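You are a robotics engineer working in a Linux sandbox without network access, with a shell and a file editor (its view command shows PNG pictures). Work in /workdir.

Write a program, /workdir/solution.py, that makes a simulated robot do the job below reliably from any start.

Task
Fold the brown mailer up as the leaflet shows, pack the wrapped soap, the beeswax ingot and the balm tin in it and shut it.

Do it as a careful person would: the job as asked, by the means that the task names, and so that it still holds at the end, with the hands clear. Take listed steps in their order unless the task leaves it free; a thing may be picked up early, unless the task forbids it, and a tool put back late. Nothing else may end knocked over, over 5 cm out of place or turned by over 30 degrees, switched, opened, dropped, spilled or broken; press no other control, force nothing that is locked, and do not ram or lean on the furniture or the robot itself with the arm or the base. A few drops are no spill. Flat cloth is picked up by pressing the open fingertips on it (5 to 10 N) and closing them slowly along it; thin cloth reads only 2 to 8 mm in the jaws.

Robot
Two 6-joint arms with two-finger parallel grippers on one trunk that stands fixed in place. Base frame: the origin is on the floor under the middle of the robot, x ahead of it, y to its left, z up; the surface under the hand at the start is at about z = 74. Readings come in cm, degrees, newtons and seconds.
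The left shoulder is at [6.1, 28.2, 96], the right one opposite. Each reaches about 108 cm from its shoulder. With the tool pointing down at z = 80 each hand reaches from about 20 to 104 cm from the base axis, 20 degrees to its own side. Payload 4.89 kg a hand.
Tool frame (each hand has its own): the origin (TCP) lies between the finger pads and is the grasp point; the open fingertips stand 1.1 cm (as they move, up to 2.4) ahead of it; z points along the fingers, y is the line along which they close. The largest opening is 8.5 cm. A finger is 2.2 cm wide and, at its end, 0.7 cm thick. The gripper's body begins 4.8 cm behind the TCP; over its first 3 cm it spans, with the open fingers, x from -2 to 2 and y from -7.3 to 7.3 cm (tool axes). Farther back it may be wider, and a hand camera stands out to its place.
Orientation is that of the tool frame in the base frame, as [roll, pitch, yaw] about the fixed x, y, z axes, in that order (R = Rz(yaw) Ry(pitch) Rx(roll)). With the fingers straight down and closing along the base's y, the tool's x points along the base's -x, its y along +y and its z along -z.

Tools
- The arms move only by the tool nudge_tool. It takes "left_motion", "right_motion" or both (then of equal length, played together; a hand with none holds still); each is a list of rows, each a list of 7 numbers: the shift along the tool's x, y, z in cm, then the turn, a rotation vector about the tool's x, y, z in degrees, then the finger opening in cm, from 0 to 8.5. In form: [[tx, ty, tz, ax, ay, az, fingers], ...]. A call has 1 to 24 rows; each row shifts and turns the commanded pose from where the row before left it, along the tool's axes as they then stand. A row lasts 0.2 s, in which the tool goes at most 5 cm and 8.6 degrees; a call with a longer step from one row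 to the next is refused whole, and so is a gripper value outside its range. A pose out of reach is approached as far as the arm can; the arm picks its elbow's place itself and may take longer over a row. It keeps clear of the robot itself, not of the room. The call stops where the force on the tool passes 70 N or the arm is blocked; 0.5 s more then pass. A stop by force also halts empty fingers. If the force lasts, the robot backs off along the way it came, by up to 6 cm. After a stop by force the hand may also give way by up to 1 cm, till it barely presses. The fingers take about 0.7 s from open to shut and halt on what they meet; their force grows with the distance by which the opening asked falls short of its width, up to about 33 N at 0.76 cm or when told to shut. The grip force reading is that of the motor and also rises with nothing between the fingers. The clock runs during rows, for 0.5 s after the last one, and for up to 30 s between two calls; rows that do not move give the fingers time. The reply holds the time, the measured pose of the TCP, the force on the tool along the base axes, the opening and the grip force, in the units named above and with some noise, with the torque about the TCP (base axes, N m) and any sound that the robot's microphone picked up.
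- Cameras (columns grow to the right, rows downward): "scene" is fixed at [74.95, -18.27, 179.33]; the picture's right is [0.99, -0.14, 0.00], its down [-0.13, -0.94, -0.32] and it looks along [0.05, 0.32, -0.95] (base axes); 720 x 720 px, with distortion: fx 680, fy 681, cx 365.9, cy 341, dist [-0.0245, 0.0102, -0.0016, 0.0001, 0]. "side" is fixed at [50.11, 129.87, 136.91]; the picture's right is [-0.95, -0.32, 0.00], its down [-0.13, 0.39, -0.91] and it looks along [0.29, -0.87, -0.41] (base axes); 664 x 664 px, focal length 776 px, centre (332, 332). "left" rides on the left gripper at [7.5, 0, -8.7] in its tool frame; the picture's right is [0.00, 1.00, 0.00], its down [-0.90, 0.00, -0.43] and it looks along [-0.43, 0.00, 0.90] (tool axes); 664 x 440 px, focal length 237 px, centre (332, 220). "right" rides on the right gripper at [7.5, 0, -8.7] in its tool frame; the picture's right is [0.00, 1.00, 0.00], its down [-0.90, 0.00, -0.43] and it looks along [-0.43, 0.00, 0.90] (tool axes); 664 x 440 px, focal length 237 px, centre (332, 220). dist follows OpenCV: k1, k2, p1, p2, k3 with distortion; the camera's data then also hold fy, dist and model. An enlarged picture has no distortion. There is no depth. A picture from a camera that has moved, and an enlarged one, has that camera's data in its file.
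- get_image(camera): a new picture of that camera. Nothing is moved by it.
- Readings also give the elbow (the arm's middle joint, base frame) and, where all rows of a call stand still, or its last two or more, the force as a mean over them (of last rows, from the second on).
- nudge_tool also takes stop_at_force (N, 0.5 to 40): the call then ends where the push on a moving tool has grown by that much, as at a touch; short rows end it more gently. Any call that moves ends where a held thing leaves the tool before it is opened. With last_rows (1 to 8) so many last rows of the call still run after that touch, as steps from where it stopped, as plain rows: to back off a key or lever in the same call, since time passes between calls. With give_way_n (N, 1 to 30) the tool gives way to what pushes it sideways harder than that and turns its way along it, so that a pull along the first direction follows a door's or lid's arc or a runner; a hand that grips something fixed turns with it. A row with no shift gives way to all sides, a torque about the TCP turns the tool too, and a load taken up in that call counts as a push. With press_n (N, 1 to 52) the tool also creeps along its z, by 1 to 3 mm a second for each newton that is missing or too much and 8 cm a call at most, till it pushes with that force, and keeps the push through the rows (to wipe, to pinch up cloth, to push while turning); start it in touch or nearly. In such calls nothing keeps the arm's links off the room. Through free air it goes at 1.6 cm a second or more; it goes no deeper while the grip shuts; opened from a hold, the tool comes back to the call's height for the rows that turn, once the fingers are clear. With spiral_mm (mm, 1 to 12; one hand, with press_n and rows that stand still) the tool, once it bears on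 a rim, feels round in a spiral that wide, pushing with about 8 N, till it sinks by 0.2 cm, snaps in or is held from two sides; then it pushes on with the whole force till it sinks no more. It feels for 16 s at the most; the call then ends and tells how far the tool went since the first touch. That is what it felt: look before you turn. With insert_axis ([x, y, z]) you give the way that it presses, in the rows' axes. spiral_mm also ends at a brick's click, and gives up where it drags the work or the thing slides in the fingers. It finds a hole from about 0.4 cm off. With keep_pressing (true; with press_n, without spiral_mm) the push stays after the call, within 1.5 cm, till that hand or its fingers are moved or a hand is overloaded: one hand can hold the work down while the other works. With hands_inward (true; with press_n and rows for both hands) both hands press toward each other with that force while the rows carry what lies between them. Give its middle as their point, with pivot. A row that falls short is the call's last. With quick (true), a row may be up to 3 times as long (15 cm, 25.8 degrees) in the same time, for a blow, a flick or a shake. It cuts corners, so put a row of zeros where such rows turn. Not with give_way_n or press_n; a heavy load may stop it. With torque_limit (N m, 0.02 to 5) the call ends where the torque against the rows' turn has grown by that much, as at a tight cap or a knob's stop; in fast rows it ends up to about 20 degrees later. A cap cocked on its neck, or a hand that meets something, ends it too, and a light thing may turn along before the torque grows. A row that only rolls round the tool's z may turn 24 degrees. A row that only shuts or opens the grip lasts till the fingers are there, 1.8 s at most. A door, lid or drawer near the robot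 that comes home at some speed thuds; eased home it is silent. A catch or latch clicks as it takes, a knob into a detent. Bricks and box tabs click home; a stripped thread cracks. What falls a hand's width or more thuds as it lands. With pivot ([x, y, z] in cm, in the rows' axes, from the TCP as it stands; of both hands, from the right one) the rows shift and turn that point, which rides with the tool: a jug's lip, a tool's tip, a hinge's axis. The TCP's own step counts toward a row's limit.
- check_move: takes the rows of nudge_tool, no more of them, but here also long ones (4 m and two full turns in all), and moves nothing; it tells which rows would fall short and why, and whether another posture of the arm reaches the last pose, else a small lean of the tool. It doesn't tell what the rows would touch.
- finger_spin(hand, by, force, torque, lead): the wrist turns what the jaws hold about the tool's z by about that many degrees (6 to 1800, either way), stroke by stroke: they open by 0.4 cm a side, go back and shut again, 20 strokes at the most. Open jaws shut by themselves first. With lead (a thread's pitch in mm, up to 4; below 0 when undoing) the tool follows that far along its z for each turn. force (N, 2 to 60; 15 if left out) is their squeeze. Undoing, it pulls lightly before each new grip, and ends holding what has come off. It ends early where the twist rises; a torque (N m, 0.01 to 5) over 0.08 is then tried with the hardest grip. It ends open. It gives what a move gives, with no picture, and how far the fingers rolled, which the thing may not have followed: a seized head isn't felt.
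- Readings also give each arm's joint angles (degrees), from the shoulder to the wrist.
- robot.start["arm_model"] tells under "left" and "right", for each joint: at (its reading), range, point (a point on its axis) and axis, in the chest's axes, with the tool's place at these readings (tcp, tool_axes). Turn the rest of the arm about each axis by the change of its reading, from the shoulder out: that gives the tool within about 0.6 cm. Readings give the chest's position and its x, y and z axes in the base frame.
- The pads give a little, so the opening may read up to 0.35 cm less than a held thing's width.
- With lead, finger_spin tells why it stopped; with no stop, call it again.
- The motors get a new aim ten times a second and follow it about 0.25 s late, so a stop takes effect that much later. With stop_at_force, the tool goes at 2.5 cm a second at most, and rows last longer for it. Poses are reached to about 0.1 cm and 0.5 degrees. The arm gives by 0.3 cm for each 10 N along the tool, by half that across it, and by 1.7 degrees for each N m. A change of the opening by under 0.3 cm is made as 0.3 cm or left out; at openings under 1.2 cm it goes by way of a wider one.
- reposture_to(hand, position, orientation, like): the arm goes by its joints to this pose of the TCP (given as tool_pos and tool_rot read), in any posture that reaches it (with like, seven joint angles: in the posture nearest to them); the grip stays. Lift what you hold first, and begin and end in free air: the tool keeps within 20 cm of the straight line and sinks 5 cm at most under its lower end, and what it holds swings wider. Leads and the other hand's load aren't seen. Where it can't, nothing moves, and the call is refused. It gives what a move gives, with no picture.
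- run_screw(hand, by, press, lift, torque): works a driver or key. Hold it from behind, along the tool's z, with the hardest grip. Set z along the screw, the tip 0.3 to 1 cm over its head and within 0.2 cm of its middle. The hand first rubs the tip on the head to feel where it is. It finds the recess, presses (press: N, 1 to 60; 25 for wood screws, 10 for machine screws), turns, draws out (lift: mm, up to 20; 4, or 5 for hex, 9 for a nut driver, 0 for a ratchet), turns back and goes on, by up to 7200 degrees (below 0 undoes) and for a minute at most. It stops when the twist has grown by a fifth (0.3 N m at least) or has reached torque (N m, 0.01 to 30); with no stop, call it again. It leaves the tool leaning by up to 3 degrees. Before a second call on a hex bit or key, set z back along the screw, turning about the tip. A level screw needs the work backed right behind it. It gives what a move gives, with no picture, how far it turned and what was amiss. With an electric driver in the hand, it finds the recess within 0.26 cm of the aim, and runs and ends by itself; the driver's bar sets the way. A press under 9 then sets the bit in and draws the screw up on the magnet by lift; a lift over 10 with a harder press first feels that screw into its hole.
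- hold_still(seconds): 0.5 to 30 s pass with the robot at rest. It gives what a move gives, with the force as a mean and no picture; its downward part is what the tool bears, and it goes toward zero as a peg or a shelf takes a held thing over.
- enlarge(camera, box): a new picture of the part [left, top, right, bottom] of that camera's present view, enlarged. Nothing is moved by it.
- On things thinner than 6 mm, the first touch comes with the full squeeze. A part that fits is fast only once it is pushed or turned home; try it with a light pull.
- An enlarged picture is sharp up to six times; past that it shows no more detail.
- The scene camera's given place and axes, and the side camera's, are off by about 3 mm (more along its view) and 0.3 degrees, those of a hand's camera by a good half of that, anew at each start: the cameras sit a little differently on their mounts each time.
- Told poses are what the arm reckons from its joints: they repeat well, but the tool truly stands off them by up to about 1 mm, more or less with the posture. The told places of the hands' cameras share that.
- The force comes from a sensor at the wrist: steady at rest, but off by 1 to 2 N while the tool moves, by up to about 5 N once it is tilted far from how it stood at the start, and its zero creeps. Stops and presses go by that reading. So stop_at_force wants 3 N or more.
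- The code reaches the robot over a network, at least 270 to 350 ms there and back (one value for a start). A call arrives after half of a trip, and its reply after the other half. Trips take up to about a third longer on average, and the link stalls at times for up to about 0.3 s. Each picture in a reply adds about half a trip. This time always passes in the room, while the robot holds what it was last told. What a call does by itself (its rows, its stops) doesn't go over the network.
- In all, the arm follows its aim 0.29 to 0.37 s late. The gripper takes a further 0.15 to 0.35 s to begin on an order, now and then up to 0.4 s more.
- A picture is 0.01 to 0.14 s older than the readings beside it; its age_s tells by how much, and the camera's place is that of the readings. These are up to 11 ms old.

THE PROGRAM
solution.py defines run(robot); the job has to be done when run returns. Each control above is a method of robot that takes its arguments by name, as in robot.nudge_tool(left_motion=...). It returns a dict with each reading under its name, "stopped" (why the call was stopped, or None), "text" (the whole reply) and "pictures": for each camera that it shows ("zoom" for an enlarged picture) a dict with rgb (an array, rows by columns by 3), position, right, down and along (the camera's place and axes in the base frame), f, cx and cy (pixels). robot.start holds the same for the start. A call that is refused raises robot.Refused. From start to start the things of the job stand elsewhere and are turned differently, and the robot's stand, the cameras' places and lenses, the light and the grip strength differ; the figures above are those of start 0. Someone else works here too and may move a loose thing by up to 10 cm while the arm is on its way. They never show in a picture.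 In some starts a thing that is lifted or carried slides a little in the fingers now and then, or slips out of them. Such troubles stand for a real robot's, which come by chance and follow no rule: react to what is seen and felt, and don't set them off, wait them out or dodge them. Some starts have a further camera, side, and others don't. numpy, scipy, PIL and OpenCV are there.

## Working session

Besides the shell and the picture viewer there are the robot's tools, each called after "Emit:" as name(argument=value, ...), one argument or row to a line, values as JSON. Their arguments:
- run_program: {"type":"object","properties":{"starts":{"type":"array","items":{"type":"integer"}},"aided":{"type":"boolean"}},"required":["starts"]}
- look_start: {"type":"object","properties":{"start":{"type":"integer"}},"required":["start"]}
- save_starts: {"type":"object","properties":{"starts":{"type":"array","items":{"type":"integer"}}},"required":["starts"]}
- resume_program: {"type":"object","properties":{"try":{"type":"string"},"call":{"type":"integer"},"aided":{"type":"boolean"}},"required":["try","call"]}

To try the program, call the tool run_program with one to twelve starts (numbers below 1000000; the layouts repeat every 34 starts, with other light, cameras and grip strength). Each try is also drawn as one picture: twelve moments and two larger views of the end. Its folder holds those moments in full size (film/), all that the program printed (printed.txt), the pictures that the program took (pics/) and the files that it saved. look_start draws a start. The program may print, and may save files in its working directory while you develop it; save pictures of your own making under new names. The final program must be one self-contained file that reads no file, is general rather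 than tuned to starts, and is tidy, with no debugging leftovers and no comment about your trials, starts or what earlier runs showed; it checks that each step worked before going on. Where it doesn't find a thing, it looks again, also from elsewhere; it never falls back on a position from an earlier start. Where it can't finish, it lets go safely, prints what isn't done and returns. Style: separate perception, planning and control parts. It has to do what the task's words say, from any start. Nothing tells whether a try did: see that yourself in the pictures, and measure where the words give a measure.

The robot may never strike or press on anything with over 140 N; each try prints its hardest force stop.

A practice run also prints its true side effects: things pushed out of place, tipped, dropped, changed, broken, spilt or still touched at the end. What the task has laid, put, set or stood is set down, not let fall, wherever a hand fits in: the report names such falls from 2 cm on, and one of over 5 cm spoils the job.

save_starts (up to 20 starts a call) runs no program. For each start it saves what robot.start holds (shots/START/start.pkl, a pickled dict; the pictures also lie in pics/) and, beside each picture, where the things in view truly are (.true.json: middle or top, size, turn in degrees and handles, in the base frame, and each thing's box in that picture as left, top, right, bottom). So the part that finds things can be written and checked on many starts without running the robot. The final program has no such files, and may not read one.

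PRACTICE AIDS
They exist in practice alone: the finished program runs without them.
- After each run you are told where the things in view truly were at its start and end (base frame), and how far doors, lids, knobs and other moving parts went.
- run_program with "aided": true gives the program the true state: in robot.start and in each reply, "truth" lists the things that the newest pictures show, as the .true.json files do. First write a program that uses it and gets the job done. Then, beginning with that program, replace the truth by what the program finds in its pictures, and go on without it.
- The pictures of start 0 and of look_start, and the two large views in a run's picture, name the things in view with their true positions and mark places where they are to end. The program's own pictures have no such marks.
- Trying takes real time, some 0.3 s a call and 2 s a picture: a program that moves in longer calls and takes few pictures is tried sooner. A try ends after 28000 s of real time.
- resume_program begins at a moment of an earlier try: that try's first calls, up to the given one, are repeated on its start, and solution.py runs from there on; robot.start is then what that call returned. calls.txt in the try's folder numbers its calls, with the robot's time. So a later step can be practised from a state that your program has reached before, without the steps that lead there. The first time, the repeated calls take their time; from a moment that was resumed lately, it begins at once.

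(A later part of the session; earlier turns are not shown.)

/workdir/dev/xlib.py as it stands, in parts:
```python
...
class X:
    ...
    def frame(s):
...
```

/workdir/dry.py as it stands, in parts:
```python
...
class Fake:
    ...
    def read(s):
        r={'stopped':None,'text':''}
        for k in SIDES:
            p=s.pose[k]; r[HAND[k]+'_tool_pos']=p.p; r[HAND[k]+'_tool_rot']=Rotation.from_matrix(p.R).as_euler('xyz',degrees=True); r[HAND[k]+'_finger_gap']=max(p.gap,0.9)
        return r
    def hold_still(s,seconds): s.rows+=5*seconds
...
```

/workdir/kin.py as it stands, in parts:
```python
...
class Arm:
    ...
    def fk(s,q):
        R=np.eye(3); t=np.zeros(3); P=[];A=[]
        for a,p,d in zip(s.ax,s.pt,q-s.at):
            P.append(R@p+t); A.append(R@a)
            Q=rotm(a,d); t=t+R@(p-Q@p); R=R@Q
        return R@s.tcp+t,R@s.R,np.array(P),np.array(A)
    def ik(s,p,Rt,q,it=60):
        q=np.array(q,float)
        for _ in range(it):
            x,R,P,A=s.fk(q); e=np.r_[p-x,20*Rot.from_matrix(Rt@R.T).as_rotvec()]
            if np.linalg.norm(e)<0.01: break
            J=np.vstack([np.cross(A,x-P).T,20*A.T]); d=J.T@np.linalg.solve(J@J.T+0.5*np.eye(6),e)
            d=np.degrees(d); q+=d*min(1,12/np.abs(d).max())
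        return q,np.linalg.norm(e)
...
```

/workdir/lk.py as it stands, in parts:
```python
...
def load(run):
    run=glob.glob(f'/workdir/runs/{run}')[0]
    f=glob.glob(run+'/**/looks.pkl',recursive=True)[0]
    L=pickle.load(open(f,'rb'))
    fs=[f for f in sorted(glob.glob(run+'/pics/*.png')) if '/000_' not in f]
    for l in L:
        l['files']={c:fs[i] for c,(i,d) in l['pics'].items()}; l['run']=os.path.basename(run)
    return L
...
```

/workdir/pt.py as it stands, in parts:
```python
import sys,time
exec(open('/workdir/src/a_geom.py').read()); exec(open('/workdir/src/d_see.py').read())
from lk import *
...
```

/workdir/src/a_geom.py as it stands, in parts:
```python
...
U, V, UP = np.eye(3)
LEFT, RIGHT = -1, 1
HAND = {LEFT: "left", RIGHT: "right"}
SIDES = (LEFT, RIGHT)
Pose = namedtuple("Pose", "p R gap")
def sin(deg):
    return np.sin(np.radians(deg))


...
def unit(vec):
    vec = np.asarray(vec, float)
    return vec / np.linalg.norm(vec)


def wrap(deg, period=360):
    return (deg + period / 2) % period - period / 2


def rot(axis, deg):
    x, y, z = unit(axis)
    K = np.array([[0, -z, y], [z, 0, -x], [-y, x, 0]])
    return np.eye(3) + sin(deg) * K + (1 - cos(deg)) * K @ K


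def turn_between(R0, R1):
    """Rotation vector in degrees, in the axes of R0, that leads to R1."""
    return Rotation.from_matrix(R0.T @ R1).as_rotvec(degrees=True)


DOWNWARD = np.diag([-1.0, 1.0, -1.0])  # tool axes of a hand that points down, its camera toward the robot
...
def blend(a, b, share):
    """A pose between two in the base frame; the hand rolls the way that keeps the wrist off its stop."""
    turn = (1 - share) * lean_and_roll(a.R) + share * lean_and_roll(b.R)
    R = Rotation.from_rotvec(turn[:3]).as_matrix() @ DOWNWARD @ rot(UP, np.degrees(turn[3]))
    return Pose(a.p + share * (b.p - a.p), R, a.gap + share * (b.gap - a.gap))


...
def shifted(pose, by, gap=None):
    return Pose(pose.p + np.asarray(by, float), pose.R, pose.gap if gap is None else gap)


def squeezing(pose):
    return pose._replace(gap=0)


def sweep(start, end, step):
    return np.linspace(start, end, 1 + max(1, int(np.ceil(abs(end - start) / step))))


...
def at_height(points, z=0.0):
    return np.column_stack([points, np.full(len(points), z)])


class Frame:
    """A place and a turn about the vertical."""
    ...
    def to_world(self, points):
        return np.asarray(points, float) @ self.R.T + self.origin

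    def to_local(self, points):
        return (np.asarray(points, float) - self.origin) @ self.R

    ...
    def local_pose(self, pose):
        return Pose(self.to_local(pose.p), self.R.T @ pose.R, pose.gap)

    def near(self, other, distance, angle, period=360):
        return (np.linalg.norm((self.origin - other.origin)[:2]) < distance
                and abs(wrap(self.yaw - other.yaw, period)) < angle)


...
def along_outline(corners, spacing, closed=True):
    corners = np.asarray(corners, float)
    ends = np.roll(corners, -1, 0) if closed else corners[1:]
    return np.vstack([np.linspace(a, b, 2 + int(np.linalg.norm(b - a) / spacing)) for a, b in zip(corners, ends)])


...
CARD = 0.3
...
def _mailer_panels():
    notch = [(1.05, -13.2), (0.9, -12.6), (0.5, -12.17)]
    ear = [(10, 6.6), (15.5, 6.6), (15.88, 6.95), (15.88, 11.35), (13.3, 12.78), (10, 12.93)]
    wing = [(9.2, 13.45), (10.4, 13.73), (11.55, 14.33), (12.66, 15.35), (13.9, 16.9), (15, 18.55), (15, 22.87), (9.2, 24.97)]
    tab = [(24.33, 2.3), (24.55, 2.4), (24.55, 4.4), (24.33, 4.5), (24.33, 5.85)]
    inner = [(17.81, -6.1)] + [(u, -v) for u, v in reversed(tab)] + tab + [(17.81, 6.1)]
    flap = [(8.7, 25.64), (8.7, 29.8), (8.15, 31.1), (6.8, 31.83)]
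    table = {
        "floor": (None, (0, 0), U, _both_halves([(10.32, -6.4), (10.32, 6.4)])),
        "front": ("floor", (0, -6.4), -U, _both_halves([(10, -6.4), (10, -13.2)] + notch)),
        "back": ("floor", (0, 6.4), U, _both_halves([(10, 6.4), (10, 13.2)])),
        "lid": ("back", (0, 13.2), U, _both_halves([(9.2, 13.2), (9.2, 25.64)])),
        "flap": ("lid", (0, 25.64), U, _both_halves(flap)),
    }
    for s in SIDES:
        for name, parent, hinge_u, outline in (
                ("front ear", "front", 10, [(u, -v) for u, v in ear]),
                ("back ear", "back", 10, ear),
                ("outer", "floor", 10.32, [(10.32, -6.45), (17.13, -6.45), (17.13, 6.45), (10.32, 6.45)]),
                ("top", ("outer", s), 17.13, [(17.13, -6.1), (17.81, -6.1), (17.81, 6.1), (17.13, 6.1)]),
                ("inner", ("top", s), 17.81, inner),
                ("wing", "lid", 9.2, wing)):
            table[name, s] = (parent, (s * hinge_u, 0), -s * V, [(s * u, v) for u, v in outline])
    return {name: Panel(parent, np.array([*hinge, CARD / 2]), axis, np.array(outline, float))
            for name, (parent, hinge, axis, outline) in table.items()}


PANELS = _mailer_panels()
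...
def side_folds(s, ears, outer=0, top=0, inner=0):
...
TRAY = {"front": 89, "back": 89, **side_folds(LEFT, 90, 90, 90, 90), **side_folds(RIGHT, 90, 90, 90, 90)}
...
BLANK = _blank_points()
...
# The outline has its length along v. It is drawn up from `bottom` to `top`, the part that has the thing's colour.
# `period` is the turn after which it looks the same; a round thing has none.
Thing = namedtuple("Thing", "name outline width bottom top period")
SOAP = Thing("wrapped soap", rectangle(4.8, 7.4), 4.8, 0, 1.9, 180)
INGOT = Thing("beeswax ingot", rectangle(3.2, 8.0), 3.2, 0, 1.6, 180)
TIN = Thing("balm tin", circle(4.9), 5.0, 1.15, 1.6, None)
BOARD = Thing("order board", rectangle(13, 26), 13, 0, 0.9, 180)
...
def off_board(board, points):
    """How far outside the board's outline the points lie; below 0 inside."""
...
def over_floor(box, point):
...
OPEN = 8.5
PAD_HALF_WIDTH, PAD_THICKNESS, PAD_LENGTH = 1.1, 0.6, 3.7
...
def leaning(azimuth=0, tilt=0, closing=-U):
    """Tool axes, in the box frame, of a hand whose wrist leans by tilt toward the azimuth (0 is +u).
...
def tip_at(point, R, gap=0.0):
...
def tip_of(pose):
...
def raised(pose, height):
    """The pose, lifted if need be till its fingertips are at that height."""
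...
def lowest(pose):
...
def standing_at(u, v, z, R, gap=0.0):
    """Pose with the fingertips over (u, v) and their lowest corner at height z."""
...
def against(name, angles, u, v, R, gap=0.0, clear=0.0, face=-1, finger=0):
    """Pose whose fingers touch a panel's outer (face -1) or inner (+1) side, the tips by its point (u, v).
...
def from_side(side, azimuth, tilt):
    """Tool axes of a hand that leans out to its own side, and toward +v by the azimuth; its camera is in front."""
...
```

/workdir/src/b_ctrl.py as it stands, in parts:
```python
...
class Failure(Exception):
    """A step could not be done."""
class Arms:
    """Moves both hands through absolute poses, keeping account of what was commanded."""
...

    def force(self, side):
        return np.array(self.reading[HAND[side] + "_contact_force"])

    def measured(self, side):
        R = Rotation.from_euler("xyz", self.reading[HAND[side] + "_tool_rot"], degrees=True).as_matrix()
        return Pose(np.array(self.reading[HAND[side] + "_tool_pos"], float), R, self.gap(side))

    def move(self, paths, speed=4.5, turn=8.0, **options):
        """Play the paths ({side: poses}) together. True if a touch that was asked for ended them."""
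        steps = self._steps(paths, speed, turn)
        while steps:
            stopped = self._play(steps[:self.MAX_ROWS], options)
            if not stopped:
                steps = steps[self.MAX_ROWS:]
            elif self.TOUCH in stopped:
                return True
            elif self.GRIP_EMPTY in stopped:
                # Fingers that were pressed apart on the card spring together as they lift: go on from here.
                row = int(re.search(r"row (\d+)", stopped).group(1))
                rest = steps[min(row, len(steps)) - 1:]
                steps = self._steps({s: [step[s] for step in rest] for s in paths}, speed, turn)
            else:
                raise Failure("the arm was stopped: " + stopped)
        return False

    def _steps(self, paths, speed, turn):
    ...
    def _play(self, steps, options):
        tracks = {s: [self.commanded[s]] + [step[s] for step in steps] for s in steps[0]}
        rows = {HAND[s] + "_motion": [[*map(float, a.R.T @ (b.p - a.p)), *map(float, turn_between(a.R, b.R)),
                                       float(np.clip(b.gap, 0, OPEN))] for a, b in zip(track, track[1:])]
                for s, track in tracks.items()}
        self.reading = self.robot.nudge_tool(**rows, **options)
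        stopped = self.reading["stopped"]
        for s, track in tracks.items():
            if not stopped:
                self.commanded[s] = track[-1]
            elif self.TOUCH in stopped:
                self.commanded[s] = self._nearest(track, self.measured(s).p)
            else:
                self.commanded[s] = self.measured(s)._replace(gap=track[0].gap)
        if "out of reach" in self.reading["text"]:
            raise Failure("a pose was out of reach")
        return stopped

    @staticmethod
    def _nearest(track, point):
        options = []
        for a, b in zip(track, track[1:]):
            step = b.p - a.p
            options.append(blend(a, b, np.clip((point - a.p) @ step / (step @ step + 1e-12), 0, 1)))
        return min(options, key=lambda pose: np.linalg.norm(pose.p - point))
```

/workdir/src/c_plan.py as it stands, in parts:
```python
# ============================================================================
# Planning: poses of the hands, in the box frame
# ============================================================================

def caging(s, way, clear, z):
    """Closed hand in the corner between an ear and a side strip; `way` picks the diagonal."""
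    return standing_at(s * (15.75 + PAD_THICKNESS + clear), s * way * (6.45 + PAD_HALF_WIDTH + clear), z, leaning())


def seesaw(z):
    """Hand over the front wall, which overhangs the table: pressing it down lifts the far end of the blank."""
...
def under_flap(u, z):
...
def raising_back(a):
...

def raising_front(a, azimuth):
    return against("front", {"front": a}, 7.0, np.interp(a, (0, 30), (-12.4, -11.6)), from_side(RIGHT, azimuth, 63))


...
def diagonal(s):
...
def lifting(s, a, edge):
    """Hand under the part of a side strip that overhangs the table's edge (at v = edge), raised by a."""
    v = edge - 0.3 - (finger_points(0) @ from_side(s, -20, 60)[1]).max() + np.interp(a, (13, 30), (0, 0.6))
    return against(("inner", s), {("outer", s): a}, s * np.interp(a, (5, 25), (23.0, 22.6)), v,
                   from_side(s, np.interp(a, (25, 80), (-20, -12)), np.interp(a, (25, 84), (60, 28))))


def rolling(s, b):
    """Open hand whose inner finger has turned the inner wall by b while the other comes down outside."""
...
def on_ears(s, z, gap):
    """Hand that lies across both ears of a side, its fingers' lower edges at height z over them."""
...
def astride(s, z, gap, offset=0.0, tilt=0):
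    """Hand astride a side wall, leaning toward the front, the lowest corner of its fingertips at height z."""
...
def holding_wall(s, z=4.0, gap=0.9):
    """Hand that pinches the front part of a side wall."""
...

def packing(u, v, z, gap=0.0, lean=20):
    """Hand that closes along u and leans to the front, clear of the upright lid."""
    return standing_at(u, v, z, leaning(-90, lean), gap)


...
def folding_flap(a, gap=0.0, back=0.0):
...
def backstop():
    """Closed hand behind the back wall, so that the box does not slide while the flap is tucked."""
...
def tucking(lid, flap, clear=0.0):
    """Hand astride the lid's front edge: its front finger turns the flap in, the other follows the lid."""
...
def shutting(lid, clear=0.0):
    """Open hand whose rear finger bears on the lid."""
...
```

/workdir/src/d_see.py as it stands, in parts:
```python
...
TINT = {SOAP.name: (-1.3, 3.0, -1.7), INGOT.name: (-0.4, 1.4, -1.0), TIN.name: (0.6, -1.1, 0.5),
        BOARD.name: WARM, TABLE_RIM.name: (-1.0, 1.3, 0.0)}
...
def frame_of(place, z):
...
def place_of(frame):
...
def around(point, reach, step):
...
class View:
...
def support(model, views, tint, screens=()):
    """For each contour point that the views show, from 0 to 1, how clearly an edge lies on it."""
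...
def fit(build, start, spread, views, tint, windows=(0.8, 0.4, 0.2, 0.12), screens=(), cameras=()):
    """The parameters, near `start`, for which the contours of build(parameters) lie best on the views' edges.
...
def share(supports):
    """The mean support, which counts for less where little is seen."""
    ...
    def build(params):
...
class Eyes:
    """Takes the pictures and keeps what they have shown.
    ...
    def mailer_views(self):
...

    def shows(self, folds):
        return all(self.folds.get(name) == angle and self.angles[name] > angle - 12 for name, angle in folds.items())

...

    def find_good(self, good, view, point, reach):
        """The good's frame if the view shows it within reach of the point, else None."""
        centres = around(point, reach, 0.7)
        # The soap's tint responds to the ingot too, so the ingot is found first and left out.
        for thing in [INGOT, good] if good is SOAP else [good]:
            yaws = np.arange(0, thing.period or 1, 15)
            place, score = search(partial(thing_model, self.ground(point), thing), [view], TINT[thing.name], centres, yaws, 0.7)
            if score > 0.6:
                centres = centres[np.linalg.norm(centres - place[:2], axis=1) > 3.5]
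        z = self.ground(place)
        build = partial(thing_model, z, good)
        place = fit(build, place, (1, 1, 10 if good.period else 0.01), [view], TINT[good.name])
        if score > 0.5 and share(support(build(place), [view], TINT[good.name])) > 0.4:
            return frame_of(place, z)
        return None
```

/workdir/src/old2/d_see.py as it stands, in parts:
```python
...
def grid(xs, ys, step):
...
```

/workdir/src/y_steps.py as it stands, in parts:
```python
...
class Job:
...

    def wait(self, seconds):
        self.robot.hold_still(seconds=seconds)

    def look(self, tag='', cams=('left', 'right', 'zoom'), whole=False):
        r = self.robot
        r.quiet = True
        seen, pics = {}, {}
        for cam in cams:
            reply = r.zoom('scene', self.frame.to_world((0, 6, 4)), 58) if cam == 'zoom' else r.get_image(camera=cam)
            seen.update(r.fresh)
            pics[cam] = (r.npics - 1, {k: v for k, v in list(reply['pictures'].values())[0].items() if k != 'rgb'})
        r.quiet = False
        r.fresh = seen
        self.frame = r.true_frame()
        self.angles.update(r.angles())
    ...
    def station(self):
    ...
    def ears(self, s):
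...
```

```bash
cd /workdir; python3 - <<'E'
p='/workdir/src/d_see.py'; s=open(p).read()
s=s.replace('''    def find_good(self, good, view, point, reach):
        """The good's frame if the view shows it within reach of the point, else None."""''','''    def find_good(self, good, view, point, reach, clarity):
        """The good's frame if the view shows it within reach of the point, with that much support; else None."""''')
s=s.replace("if score > 0.6:\n                centres","if score > 0.75:\n                centres")
s=s.replace("if score > 0.5 and share(support(build(place), [view], TINT[good.name])) > 0.4:","if score > 0.55 and share(support(build(place), [view], TINT[good.name])) > clarity:")
open(p,'w').write(s)

p='/workdir/src/c_plan.py'; s=open(p).read()
s=s.replace('''# Planning: poses of the hands, in the box frame
# ============================================================================

def caging(s, way, clear, z):
    """Closed hand in the corner between an ear and a side strip; `way` picks the diagonal."""
    return standing_at(s * (15.75 + PAD_THICKNESS + clear), s * way * (6.45 + PAD_HALF_WIDTH + clear), z, leaning())
''','''# Planning: where the mailer goes, and poses of the hands (in the box frame, unless said otherwise)
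# ============================================================================

FLOOR_INSET = 3.5  # of the floor's middle from the table's edge, while the tray is folded
RIGHT_SHOULDER = np.array([6.1, -28.2, 96.0])


def lookouts(z):
    """Places in the base frame from which to survey the table, and the hand cameras that help from there."""
    yield {s: [tip_at((50, 22 - s * 42, z + 14), DOWNWARD)] for s in SIDES}, ()
    for x, spread in ((72, 28), (64, 40), (78, 18)):
        yield {s: [tip_at((x, 12 - s * spread, z + 32), DOWNWARD, OPEN)] for s in SIDES}, HAND.values()


def bare_spot(desk, box, board):
    """A point on the table, handy for the right hand, that is clear of the blank and the board."""
    spots = desk.to_world(at_height(grid((-20, 22), (4, 24), 2)))
    return spots[np.argmax(np.minimum(cdist(spots, box.to_world(BLANK)).min(1), off_board(board, spots)))]


def calibrating(box, s, roll):
    """Hand high beside the blank, in the base frame; seeing it from two rolls tells how the camera is mounted."""
    x, y, z = box.to_world((0, 4, 22))
    return tip_at((min(x, 76) - 8, y - s * 18, z), rot(UP, s * roll) @ DOWNWARD, OPEN)


def folding_station(desk, board):
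    """The blank's front hangs over the table's edge, as far to the right as the board leaves room for it and a hand."""
    swept = along_outline([(26, -8, 0), (26, 8, 0), (22, 8, 0), (22, 17, 0), (16.5, 17, 0), (16.5, 26, 0)], 0.5, False)
    stations = [Frame(*desk.to_world((u, FLOOR_INSET, 0)), desk.yaw) for u in sweep(-22, -33.5, 0.5)]
    return next((frame for frame in stations if off_board(board, frame.to_world(swept)).min() > 0.2), stations[-1])


def packing_station(desk, folding):
    """The tray stands wholly on the table, where the right hand reaches into it."""
    return Frame(*desk.to_world((max(desk.to_local(folding.origin)[0], -24), 12.5, 0)), desk.yaw)


def edge_at(desk, box, u):
    """The v at which the table's edge passes under the mailer at u."""
    return -desk.to_local(box.to_world((u, 0, 0)))[1]


def standing_by(s, z=12):
    """Hand beside the mailer's front corner, its camera on the mailer."""
    return tip_at((s * 24, -9, z), from_side(s, -20, 40))


def caging(s, way, clear, z):
    """Closed hand in the corner between an ear and a side strip; `way` picks the diagonal."""
    return standing_at(s * (15.75 + PAD_THICKNESS + clear), s * way * (6.45 + PAD_HALF_WIDTH + clear), z, leaning())


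def carry_route(start, goal, board, way):
    """Frames through which the caged blank goes, swinging out to the left as far as the board makes it."""
    swept = np.vstack([BLANK, tip_of(caging(RIGHT, way, 1.5, 0))])
    for swing in (0, 2, 4, 6, 8):
        route = [Frame(*(start.origin + k * (goal.origin - start.origin) + V * swing * min(1, 5 * k, 3 * (1 - k))),
                       start.yaw + np.clip(1.25 * k - 0.25 * (swing > 0), 0, 1) * wrap(goal.yaw - start.yaw))
                 for k in np.linspace(0, 1, 16)[1:]]
        if min(off_board(board, frame.to_world(swept)).min() for frame in route[2:]) > 1.5:
            break
    return route + [goal]


def drawn_nearer(start, goal):
    """Where to drag a blank that cannot be caged as it lies: toward the robot and away from the board."""
    return Frame(*(start.origin + 12 * unit((goal.origin[0] + 6 - start.origin[0], 10, 0))), start.yaw)
''')
s=s.replace('''def raising_front(a, azimuth):
    return against(''','''def raising_front(a, box_y):
    """The farther left the mailer lies, the less the hand leans to the front, where its arm would meet the trunk."""
    azimuth = np.interp(box_y, (28, 33), (-42, -36))
    return against(''')
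s=s.replace('v = edge - 0.3 - (finger','v = edge - 0.4 - (finger')
s=s.replace('''def packing(u, v, z, gap=0.0, lean=20):
    """Hand that closes along u and leans to the front, clear of the upright lid."""
    return standing_at(u, v, z, leaning(-90, lean), gap)
''','''PACKING_AXES = leaning(-90, 20)


def packing(u, v, z, gap=0.0):
    """Hand that closes along u and leans to the front, clear of the upright lid."""
    return standing_at(u, v, z, PACKING_AXES, gap)


def carrying(good, u, v, z):
    return squeezing(packing(u, v, z, good.width))


def grip_axes(good, spot, box, attempt):
    """Tool axes, in the base frame, with which a good can be taken across its width, the handiest first.

    A round good is tried from another side on each attempt. Leaning toward the shoulder lengthens the reach.
    """
    boxed = over_floor(box, spot.origin)
    yaws = (spot.yaw, spot.yaw + 180) if good.period else (box.yaw + (0 if boxed else (0, 45, -45)[attempt % 3]),)
    turns = sorted((wrap(yaw - box.yaw) for yaw in yaws), key=lambda turn: abs(turn - 15))
    axis = np.cross(UP, RIGHT_SHOULDER - spot.origin)
    return [rot(axis, lean) @ rot(UP, box.yaw + turn) @ PACKING_AXES
            for lean in (0, 5, 10, 15) for turn in turns if abs(turn) < (40 if boxed else 140)]


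def grasping(spot, R, z, gap):
    """Hand over a good, in the base frame, its fingertips z above what the good lies on."""
    return standing_at(*(spot.origin + UP * z), R, gap)


def is_stowed(good, spot, box, aside):
    """Whether a good lies in the tray where the wings and the flap pass it and, if asked, leaves the middle free."""
    u, v, _ = box.to_local(spot.to_world(at_height(good.outline))).T
    return np.abs(u).max() < 8.9 and -5.2 < v.min() and v.max() < 6.4 and (not aside or abs(u.mean()) > 4.4)
''')
open(p,'w').write(s)

p='/workdir/src/b_ctrl.py'; s=open(p).read()
a=s.index('    def force(self, side):'); b=s.index('    def measured(self, side):')
s=s[:a]+s[b:]
s=s.replace('''    def move(self, paths, speed=4.5, turn=8.0, **options):
        """Play the paths ({side: poses}) together. True if a touch that was asked for ended them."""
        steps = self._steps(paths, speed, turn)
''','''    def wait(self, seconds):
        self.reading = self.robot.hold_still(seconds=seconds)

    def reaches(self, side, poses):
        rows = self._rows([self.commanded[side], *poses])
        return "fall short" not in self.robot.check_move(**{HAND[side] + "_motion": rows})["text"]

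    def move(self, paths, speed=4.5, turn=8.0, **options):
        """Play the paths ({side: poses}) together, at up to `speed` cm and `turn` degrees a row.

        True if a touch that was asked for ended them.
        """
        steps, restarts = self._steps(paths, speed, turn), 0
''')
s=s.replace('elif self.GRIP_EMPTY in stopped:','elif self.GRIP_EMPTY in stopped and restarts < 6:')
s=s.replace('''                steps = self._steps({s: [step[s] for step in rest] for s in paths}, speed, turn)
''','''                steps, restarts = self._steps({s: [step[s] for step in rest] for s in paths}, speed, turn), restarts + 1
''')
s=s.replace('''        rows = {HAND[s] + "_motion": [[*map(float, a.R.T @ (b.p - a.p)), *map(float, turn_between(a.R, b.R)),
                                       float(np.clip(b.gap, 0, OPEN))] for a, b in zip(track, track[1:])]
                for s, track in tracks.items()}
''','''        rows = {HAND[s] + "_motion": self._rows(track) for s, track in tracks.items()}
''')
s=s.replace('''    @staticmethod
    def _nearest(''','''    @staticmethod
    def _rows(track):
        return [np.hstack([a.R.T @ (b.p - a.p), turn_between(a.R, b.R), np.clip(b.gap, 0, OPEN)]).tolist()
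                for a, b in zip(track, track[1:])]

    @staticmethod
    def _nearest(''')
open(p,'w').write(s)
E
grep -rn "out of reach" runs/*/log.txt | cut -c1-400 | head -5; grep -rhn "stopped in row" runs/*/log.txt | grep -v "held thing" | cut -c1-330 | head -8; cat clr.py | head -40
```

```text
runs/008_start33/log.txt:12:[12] under t=23.4 rt=8.8 stopped in row 9 (right hand): the arm was blocked; the commanded pose is now the measured one | r tip=[ 12.53 -18.23  12.34] err=[ 8.52 -5.08 15.45] 12.8d F=[-0.5  -0.03  0.8 ] g=0.0 ['right hand out of reach, approached as far as the arm can: row 9 (row 9: the arm would meet the other arm; short by 2.4 cm and 3.0 degrees)', 'the right upper ar
runs/012_start33/log.txt:24:[24] under front t=50.6  | l [-20.15 -10.76   8.28] F[1.8 1.1 1.2] g0.0 p-29 | r [ 4.05 -0.47  0.85] F[2.1 1.7 3.6] g4.2 p32 ["left hand out of reach, approached as far as the arm can: row 13 (row 13: the arm would meet the robot's body; short by 0.4 cm and 1.0 degrees)"]
runs/012_start33/log.txt:25:FAIL a pose was out of reach clock: 50.6
runs/012_start33/log.txt:34:left hand out of reach, approached as far as the arm can: row 13 (row 13: the arm would meet the robot's body; short by 0.4 cm and 1.0 degrees)
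runs/012_start5/log.txt:24:[24] under front t=52.9  | l [-20.06 -10.68   8.29] F[-1.1  0.4  0.5] g0.0 p-29 ["left hand out of reach, approached as far as the arm can: row 13 (row 13: the arm would meet the robot's body; short by 0.4 cm and 1.0 degrees)"]
12:[12] under t=23.4 rt=8.8 stopped in row 9 (right hand): the arm was blocked; the commanded pose is now the measured one | r tip=[ 12.53 -18.23  12.34] err=[ 8.52 -5.08 15.45] 12.8d F=[-0.5  -0.03  0.8 ] g=0.0 ['right hand out of reach, approached as far as the arm can: row 9 (row 9: the arm would meet the other arm; short by 
14:[14] to 15 t=25.1 rt=4.8 stopped in row 3 (right hand): the arm was blocked; the commanded pose is now the measured one | r tip=[ 11.61 -17.58  10.73] err=[ 7.59 -4.57 11.15] 11.8d F=[ 0.12 -0.29  1.2 ] g=0.0 ['the right upper arm leant on something, up to 55 N', 'hardest press of base, trunk or arm so far: 37 N', 'stops so f
16:[16] release t=26.8 rt=4.2 stopped in row 3 (right hand): the arm was blocked; the commanded pose is now the measured one | r tip=[ 11.03 -17.09   9.74] err=[ 7.01 -3.99 12.81] 11.2d F=[ 0.25 -0.89  0.2 ] g=0.0 ['the right upper arm leant on something, up to 52 N', 'hardest press of base, trunk or arm so far: 49 N', 'stops so
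18:[18] to 30 t=28.4 rt=3.1 stopped in row 2 (right hand): the arm was blocked (upper arm on something outside); the commanded pose is now the measured one | r tip=[ 10.72 -16.73   9.18] err=[ 6.7  -4.39  7.94] 10.7d F=[ 0.01 -0.1   0.9 ] g=0.0 ['the right upper arm leant on something, up to 55 N', 'hardest press of base, trunk 
20:[20] release t=30.1 rt=4.3 stopped in row 2 (right hand): the arm was blocked; the commanded pose is now the measured one | r tip=[ 10.11 -16.13   8.5 ] err=[ 6.08 -3.08 11.54] 9.9d F=[ 0.52 -0.27  0.9 ] g=0.0 ['the right upper arm leant on something, up to 69 N', 'hardest press of base, trunk or arm so far: 65 N', 'stops so 
22:[22] to 60 t=31.6 rt=3.5 stopped in row 2 (right hand): the arm was blocked (upper arm on something outside); the commanded pose is now the measured one | r tip=[  9.99 -15.84   8.22] err=[ 5.97 -5.63  4.68] 9.4d F=[ 0.64 -0.67  0.7 ] g=0.0 ['the right upper arm leant on something, up to 61 N', 'hardest press of base, trunk o
24:[24] release t=33.3 rt=3.3 stopped in row 2 (right hand): the arm was blocked (upper arm on something outside); the commanded pose is now the measured one | r tip=[  9.64 -15.28   7.9 ] err=[ 5.61 -2.25  8.82] 9.1d F=[ 0.03 -0.6   0.6 ] g=0.0 ['the right upper arm leant on something, up to 65 N', 'hardest press of base, trunk
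26:[26] to 90 t=34.9 rt=3.9 stopped in row 2 (right hand): the arm was blocked; the commanded pose is now the measured one | r tip=[  9.32 -14.94   7.25] err=[ 5.29 -7.34  2.92] 8.5d F=[-0.06 -0.7   0.6 ] g=0.0 ['the right upper arm leant on something, up to 68 N', 'hardest press of base, trunk or arm so far: 65 N', 'stops so fa
"""offline clearance of the gripper model to the panels"""
import sys; sys.path.insert(0,'/workdir')
exec(open('/workdir/src/a_geom.py').read())
np.set_printoptions(precision=1,suppress=True,linewidth=200)
def _box(x,y,z,d=0.6):
    g=np.stack(np.meshgrid(*[np.linspace(a,b,2+int(abs(b-a)/d)) for a,b in (x,y,z)]),-1)
    m=np.zeros(g.shape[:3],bool); m[[0,-1]]=1; m[:,[0,-1]]=1; m[:,:,[0,-1]]=1
    return g[m]
def _link(a,b,hx,r):
    out=[]
    for c in np.linspace(a,b,9):
        for t in range(0,360,60):
            for x in (-hx,0,hx): out.append((x,c[0]+r*cos(t),c[1]+r*sin(t)))
    return np.array(out)
def _cyl(r,z0,z1): return np.array([(r*cos(t),r*sin(t),z) for t in range(0,360,15) for z in np.arange(z0,z1,1.)])
def parts(g):
    """in tool axes from TCP"""
    t=tip_reach(g); h=g/2; P={}
    fj=np.array([h+0.75,t-4.45]); cj=np.array([h+2.55,t-5.1]); sj=np.array([1.32,-7.75]); a=(1-g/8.5)*0.8
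    dj=np.array([3.06+3.15*np.cos(a)+.376*np.sin(a),-8.35+3.15*np.sin(a)-.376*np.cos(a)])
    mir=lambda p:np.vstack([p,p*[1,-1,1]])
    P['pad']=mir(_box((-1.1,1.1),(h,h+.7),(t-3.75,t),.3))
    P['link']=mir(np.vstack([_link(fj,cj,1.35,.6),_link([h+.9,t-2.6],fj+[.6,0],.75,.5),_link(fj,sj,1.95,.6),_link(cj,dj,.8,.6),_link(dj,[3.06,-8.35],1.,.6)]))
    P['body']=np.vstack([_box((-3,3),(-4.2,4.2),(-10,-6.5),1),_cyl(3.9,-19,-9),_cyl(4.5,-29,-19)])
    P['cam']=_box((3.5,9.6),(-2.2,2.2),(-12,-7.8),1)
    P['conn']=_box((-6.5,-3.5),(-1.5,1.5),(-13,-9),1)
    return P
def dist_panel(name,angles,pts):
    R,t=panel_motion(name,angles); q=(pts-t)@R; poly=PANELS[name].outline
    a=poly[None]; b=np.roll(poly,-1,0)[None]; p=q[:,None,:2]; f=np.clip(((p-a)*(b-a)).sum(-1)/((b-a)**2).sum(-1),0,1)
    d=np.linalg.norm(p-a-f[...,None]*(b-a),axis=-1).min(1); ins=inside(poly,q); d[ins]=0
    dz=np.abs(q[:,2]-.15)-.15
    return np.where(ins,dz,np.hypot(d,np.maximum(dz,0))).min()
def cloud(pose): return {k:v@pose.R.T+pose.p for k,v in parts(pose.gap).items()}
def report(tag,poses,angles,lim=1.5,edge=-4.2,other=None):
    if isinstance(angles,dict): angles=[angles]*len(poses)
    worst={}
    for i,(p,a) in enumerate(zip(poses,angles)):
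        C=cloud(p)
        for k,pts in C.items():
```

```bash
cd /workdir; python3 - <<'E'
p='/workdir/src/a_geom.py'; s=open(p).read()
s=s.replace("# `period` is the turn after which it looks the same; a round thing has none.","# `period` is the turn after which it looks the same.")
s=s.replace('1.15, 1.6, None)','1.15, 1.6, 15)')
open(p,'w').write(s)
p='/workdir/src/d_see.py'; s=open(p).read()
a=s.index('    def find_good(')
s=s[:a]+'''    def find_good(self, good, view, point, reach, clarity):
        """The good's frame if the view shows it within reach of the point, else None."""
        centres = around(point, reach, 0.7)
        # The soap's tint responds to the ingot too, so the ingot is found first and left out.
        for thing in (INGOT, good) if good is SOAP else (good,):
            place, score = search(partial(thing_model, self.ground(point), thing), [view], TINT[thing.name],
                                  centres, np.arange(0, thing.period, 15), 0.7)
            if score > 0.75:
                centres = centres[np.linalg.norm(centres - place[:2], axis=1) > 3.5]
        return self.fit_good(good, view, place, clarity) if score > 0.55 else None

    def fit_good(self, good, view, guess, clarity):
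        """The good's frame close to a guessed place, or None if its outline has less support than `clarity`."""
        z, tint = self.ground(guess), TINT[good.name]
        build = partial(thing_model, z, good)
        place = fit(build, guess, (1, 1, 10), [view], tint)
        return frame_of(place, z) if share(support(build(place), [view], tint)) > clarity else None
'''
s=s.replace('''    def shows(self, folds):
        return all(self.folds.get(name) == angle and self.angles[name] > angle - 12 for name, angle in folds.items())''','''    def shows(self, folds):
        return all(self.folds.get(name) == angle and self.angles[name] > angle - 10 for name, angle in folds.items())''')
open(p,'w').write(s)
p='/workdir/src/c_plan.py'; s=open(p).read()
s=s.replace('''    yaws = (spot.yaw, spot.yaw + 180) if good.period else (box.yaw + (0 if boxed else (0, 45, -45)[attempt % 3]),)
    turns = sorted((wrap(yaw - box.yaw) for yaw in yaws), key=lambda turn: abs(turn - 15))
''','''    if good.period == 180:
        turns = sorted(wrap(spot.yaw - box.yaw + np.array([0, 180])), key=lambda turn: abs(turn - 15))
    else:
        turns = [0 if boxed else (0, 45, -45)[attempt % 3]]
''')
s=s.replace('''def grasping(spot, R, z, gap):''','''def overlooking(box, point):
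    """Hand whose camera looks into the tray if the point lies there, and else at the table around the point."""
    u, v, _ = box.to_local(point)
    return packing(0, -1, 13, OPEN) if over_floor(box, point) else packing(max(u, 23), np.clip(v - 6, -10, 14), 22, OPEN)


def grasping(spot, R, z, gap):''')
s+='''

# What each fold may leave behind, the wanted outcome first.

def wall_outcomes(wall):
    return [{wall: angle} for angle in ({"back": 78, "front": 81}[wall], 53, 28, 0)]


def ear_outcomes(s):
    return [{"back": 73, "front": 75, ("front ear", s): front, ("back ear", s): back}
            for front, back in ((84, 82), (84, 0), (0, 82), (45, 45), (0, 0))]


def side_outcomes(s, first):
    locked = {**TRAY, **side_folds(-s, 77)} if first else TRAY
    return [locked, side_folds(s, 84, 53, 41, 63), side_folds(s, 84, 53, 30), side_folds(s, 84, 42), side_folds(s, 84)]


def half_rolled(s, first):
    return {"back": 80, "front": 80, **side_folds(s, 105, 93, 55, 12)} if first else side_folds(s, 90, 90, 57, 11)


def wing_outcomes(s):
    return [{("wing", s): angle} for angle in (88, 45, 0)]


FLAP_OUTCOMES = [{"flap": angle} for angle in (55, 28, 0)]
LID_OUTCOMES = [{"back": 91, "lid": lid, "flap": flap} for lid, flap in ((91, 89), (66, 108), (45, 65), (22, 60), (0, 55))]
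'''
open(p,'w').write(s)
E
cat > src/f_job.py <<'E'


class Job:
    """The steps of the job, each with its check."""

    STIFFNESS = 22.0  # newtons for each cm that a hand is told to go into what it presses on
    SET_TIME = 7  # seconds for which a crease is held bent

    def __init__(self, robot):
        self.arms, self.eyes = Arms(robot), Eyes(robot)
        self.station = None  # where the mailer is being worked on
        self.load = None  # the good in the right hand
        self.free_side = LEFT  # of the tray, for the next good

    def steps(self):
        fold = partial(partial, self.fold)
        return [
            ("find the things", self.survey),
            ("bring the blank to the table's edge", partial(self.settle, (-23, 23), 0.7)),
            ("raise the back wall", fold(self.raise_back, wall_outcomes("back"), overhang=(3,))),
            ("raise the front wall", fold(self.raise_front, wall_outcomes("front"), overhang=(7,))),
            *((f"turn in the {HAND[s]} ears", fold(partial(self.turn_ears, s), ear_outcomes(s))) for s in SIDES),
            *((f"roll and lock the {HAND[s]} side wall",
               fold(partial(self.build_side, s, s == RIGHT), side_outcomes(s, s == RIGHT), overhang=(s * 23,)))
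              for s in (RIGHT, LEFT)),
            ("bring the tray onto the table", self.move_in),
            *((f"pack the {good.name}", partial(self.pack, good, good is not INGOT)) for good in (SOAP, TIN, INGOT)),
            *((f"fold the {HAND[s]} wing", fold(partial(self.fold_wing, s), wing_outcomes(s))) for s in (RIGHT, LEFT)),
            ("fold the tuck flap", fold(self.fold_flap, FLAP_OUTCOMES)),
            ("shut the lid", fold(self.shut, LID_OUTCOMES)),
        ]

    # ---------------------------------------------------- moving and checking

    def go(self, paths, **options):
        """Move the hands through poses in the box frame."""
        return self.arms.move({s: [self.eyes.box.pose(pose) for pose in path] for s, path in paths.items()}, **options)

    def at(self, side):
        return self.eyes.box.local_pose(self.arms.commanded[side])

    def over(self, side, pose, height):
        """A path to the pose that crosses at no less than the height."""
        return [raised(self.at(side), height), raised(pose, height), pose]

    def lift(self, side, height):
        self.go({side: [raised(self.at(side), height)]})

    def confirm(self, *outcomes):
        """Look at the mailer in the middle of a step; the step is broken off if the mailer has gone astray."""
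        before = self.eyes.box
        if not self.eyes.watch(outcomes) or not self.eyes.box.near(before, 1.5, 6):
            raise Failure("the mailer is not where it was")

    def inspect(self, *outcomes):
        """Stand the hands by and look at the mailer, from higher up if it is not seen at first."""
        for height in (12, 26):
            self.arms.move({s: [self.station.pose(standing_by(s, height))] for s in SIDES})
            if self.eyes.watch(outcomes):
                return
        raise Failure("the mailer is not to be seen in any shape that it should have")

    def attempt(self, action):
        """Do an action; if that goes wrong, let go and return False."""
        try:
            action()
            return True
        except Failure as trouble:
            print("Setback:", trouble)
            self.let_go()
            return False

    def fold(self, action, outcomes, overhang=()):
        """Repeat a fold till the pictures show the first of its outcomes."""
        stages = [{**self.eyes.folds, **change} for change in outcomes]
        for _ in range(3):
            self.settle(overhang)
            self.attempt(action)
            self.inspect(*stages)
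            if self.eyes.shows(outcomes[0]):
                return
        raise Failure("the fold does not hold")

    def let_go(self):
        """Set down what is held, loosen the fingers and draw both hands back, up and out to the sides."""
        if self.holds_load():
            self.go({RIGHT: [raised(self.at(RIGHT), 9), carrying(self.load, 19, -2, 9)]}, speed=3)
            self.set_down(19, -2)
        self.load, paths = None, {}
        for s in SIDES:
            pose, gap = self.arms.commanded[s], self.arms.gap(s)
            pose = pose._replace(gap=min(gap + 2, OPEN) if gap > 0.15 else 0)
            back = shifted(pose, -6 * pose.R[:, 2])
            paths[s] = [pose] * 3 + [back, raised(back, self.eyes.table + 12)]
            if self.station:
                short = max(0, 24 - s * self.station.to_local(tip_of(back))[0])
                paths[s].append(shifted(paths[s][-1], self.station.R[:, 0] * s * short))
        self.arms.move(paths, speed=2.5)

    def press(self, side, spot, height, force):
        """Press the card onto the table with the hand at that pose."""
        self.go({side: self.over(side, shifted(spot, UP * 1.2), height)})
        self.go({side: [shifted(spot, -UP * force / self.STIFFNESS)]}, speed=0.5)

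    def hold_floor(self, side, u, v, R, gap, force):
        spot = standing_at(u, v, CARD, R, gap)
        self.go({side: self.over(side, raised(spot, 12), 12)})
        self.confirm()
        self.press(side, spot, 0, force)
        self.confirm()

    def pinch_wall(self, s):
        self.go({s: self.over(s, holding_wall(s, 9, 3.2), 13)})
        self.confirm()
        self.go({s: [holding_wall(s, 9, 3.2), holding_wall(s, 4, 3.2)] + [squeezing(holding_wall(s))] * 3})
        if not 0.5 < self.arms.gap(s) < 1.5:
            raise Failure("the side wall is not in the fingers")

    def hold_wall(self, s):
        self.pinch_wall(s)
        self.go({s: [squeezing(holding_wall(s, 3.1))]}, speed=0.3)

    def free_wall(self, s):
        self.go({s: [squeezing(holding_wall(s))] + [holding_wall(s, 4, 3.2)] * 3
                 + [holding_wall(s, 9, 3.2), shifted(holding_wall(s, 13, 3.2), (s * 6, -2, 0))]})

    # ---------------------------------------------------- finding and placing

    def survey(self):
        eyes = self.eyes
        for poses, hand_cameras in lookouts(eyes.table):
            self.arms.move(poses)
            if eyes.find_layout(hand_cameras):
                self.feel_table()
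                views = []
                for roll in (55, -55):
                    self.arms.move({s: [calibrating(eyes.box, s, roll)] for s in SIDES})
                    views += eyes.mailer_views()
                if eyes.calibrate(views):
                    self.station = folding_station(eyes.desk, eyes.board)
                    return
        raise Failure("the blank and the order board were not found")

    def feel_table(self):
        probe = tip_at(bare_spot(self.eyes.desk, self.eyes.box, self.eyes.board), DOWNWARD)
        self.arms.move({RIGHT: [shifted(probe, UP * z) for z in (12, 3.5)]})
        if not self.arms.move({RIGHT: [shifted(probe, -UP * 3.5)]}, speed=0.3, stop_at_force=5):
            raise Failure("the table was not felt")
        self.eyes.table = tip_of(self.arms.measured(RIGHT))[2]
        self.arms.move({RIGHT: [shifted(probe, UP * 12)]})

    def settle(self, overhang=(), slack=1.2):
        """Bring the mailer to its station; at each u of `overhang` it has to stand out over the edge as planned."""
        eyes = self.eyes
        for _ in range(9):
            if eyes.box.near(self.station, 1.5 * slack, 6) and all(
                    abs(edge_at(eyes.desk, eyes.box, u) + FLOOR_INSET) < slack for u in overhang):
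                return
            self.attempt(self.shift_mailer)
            self.inspect()
        raise Failure("the mailer could not be brought to its place")

    def move_in(self):
        self.station = packing_station(self.eyes.desk, self.station)
        self.settle()

    def shift_mailer(self):
        locked = [s for s in SIDES if self.eyes.folds.get(("inner", s)) == 90]
        if locked:
            self.slide(locked[0])
        elif any(self.eyes.folds.values()):
            self.drag(self.station)
        elif way := self.cage_way():
            self.carry_blank(way)
        else:
            self.drag(drawn_nearer(self.eyes.box, self.station))

    def cage_way(self):
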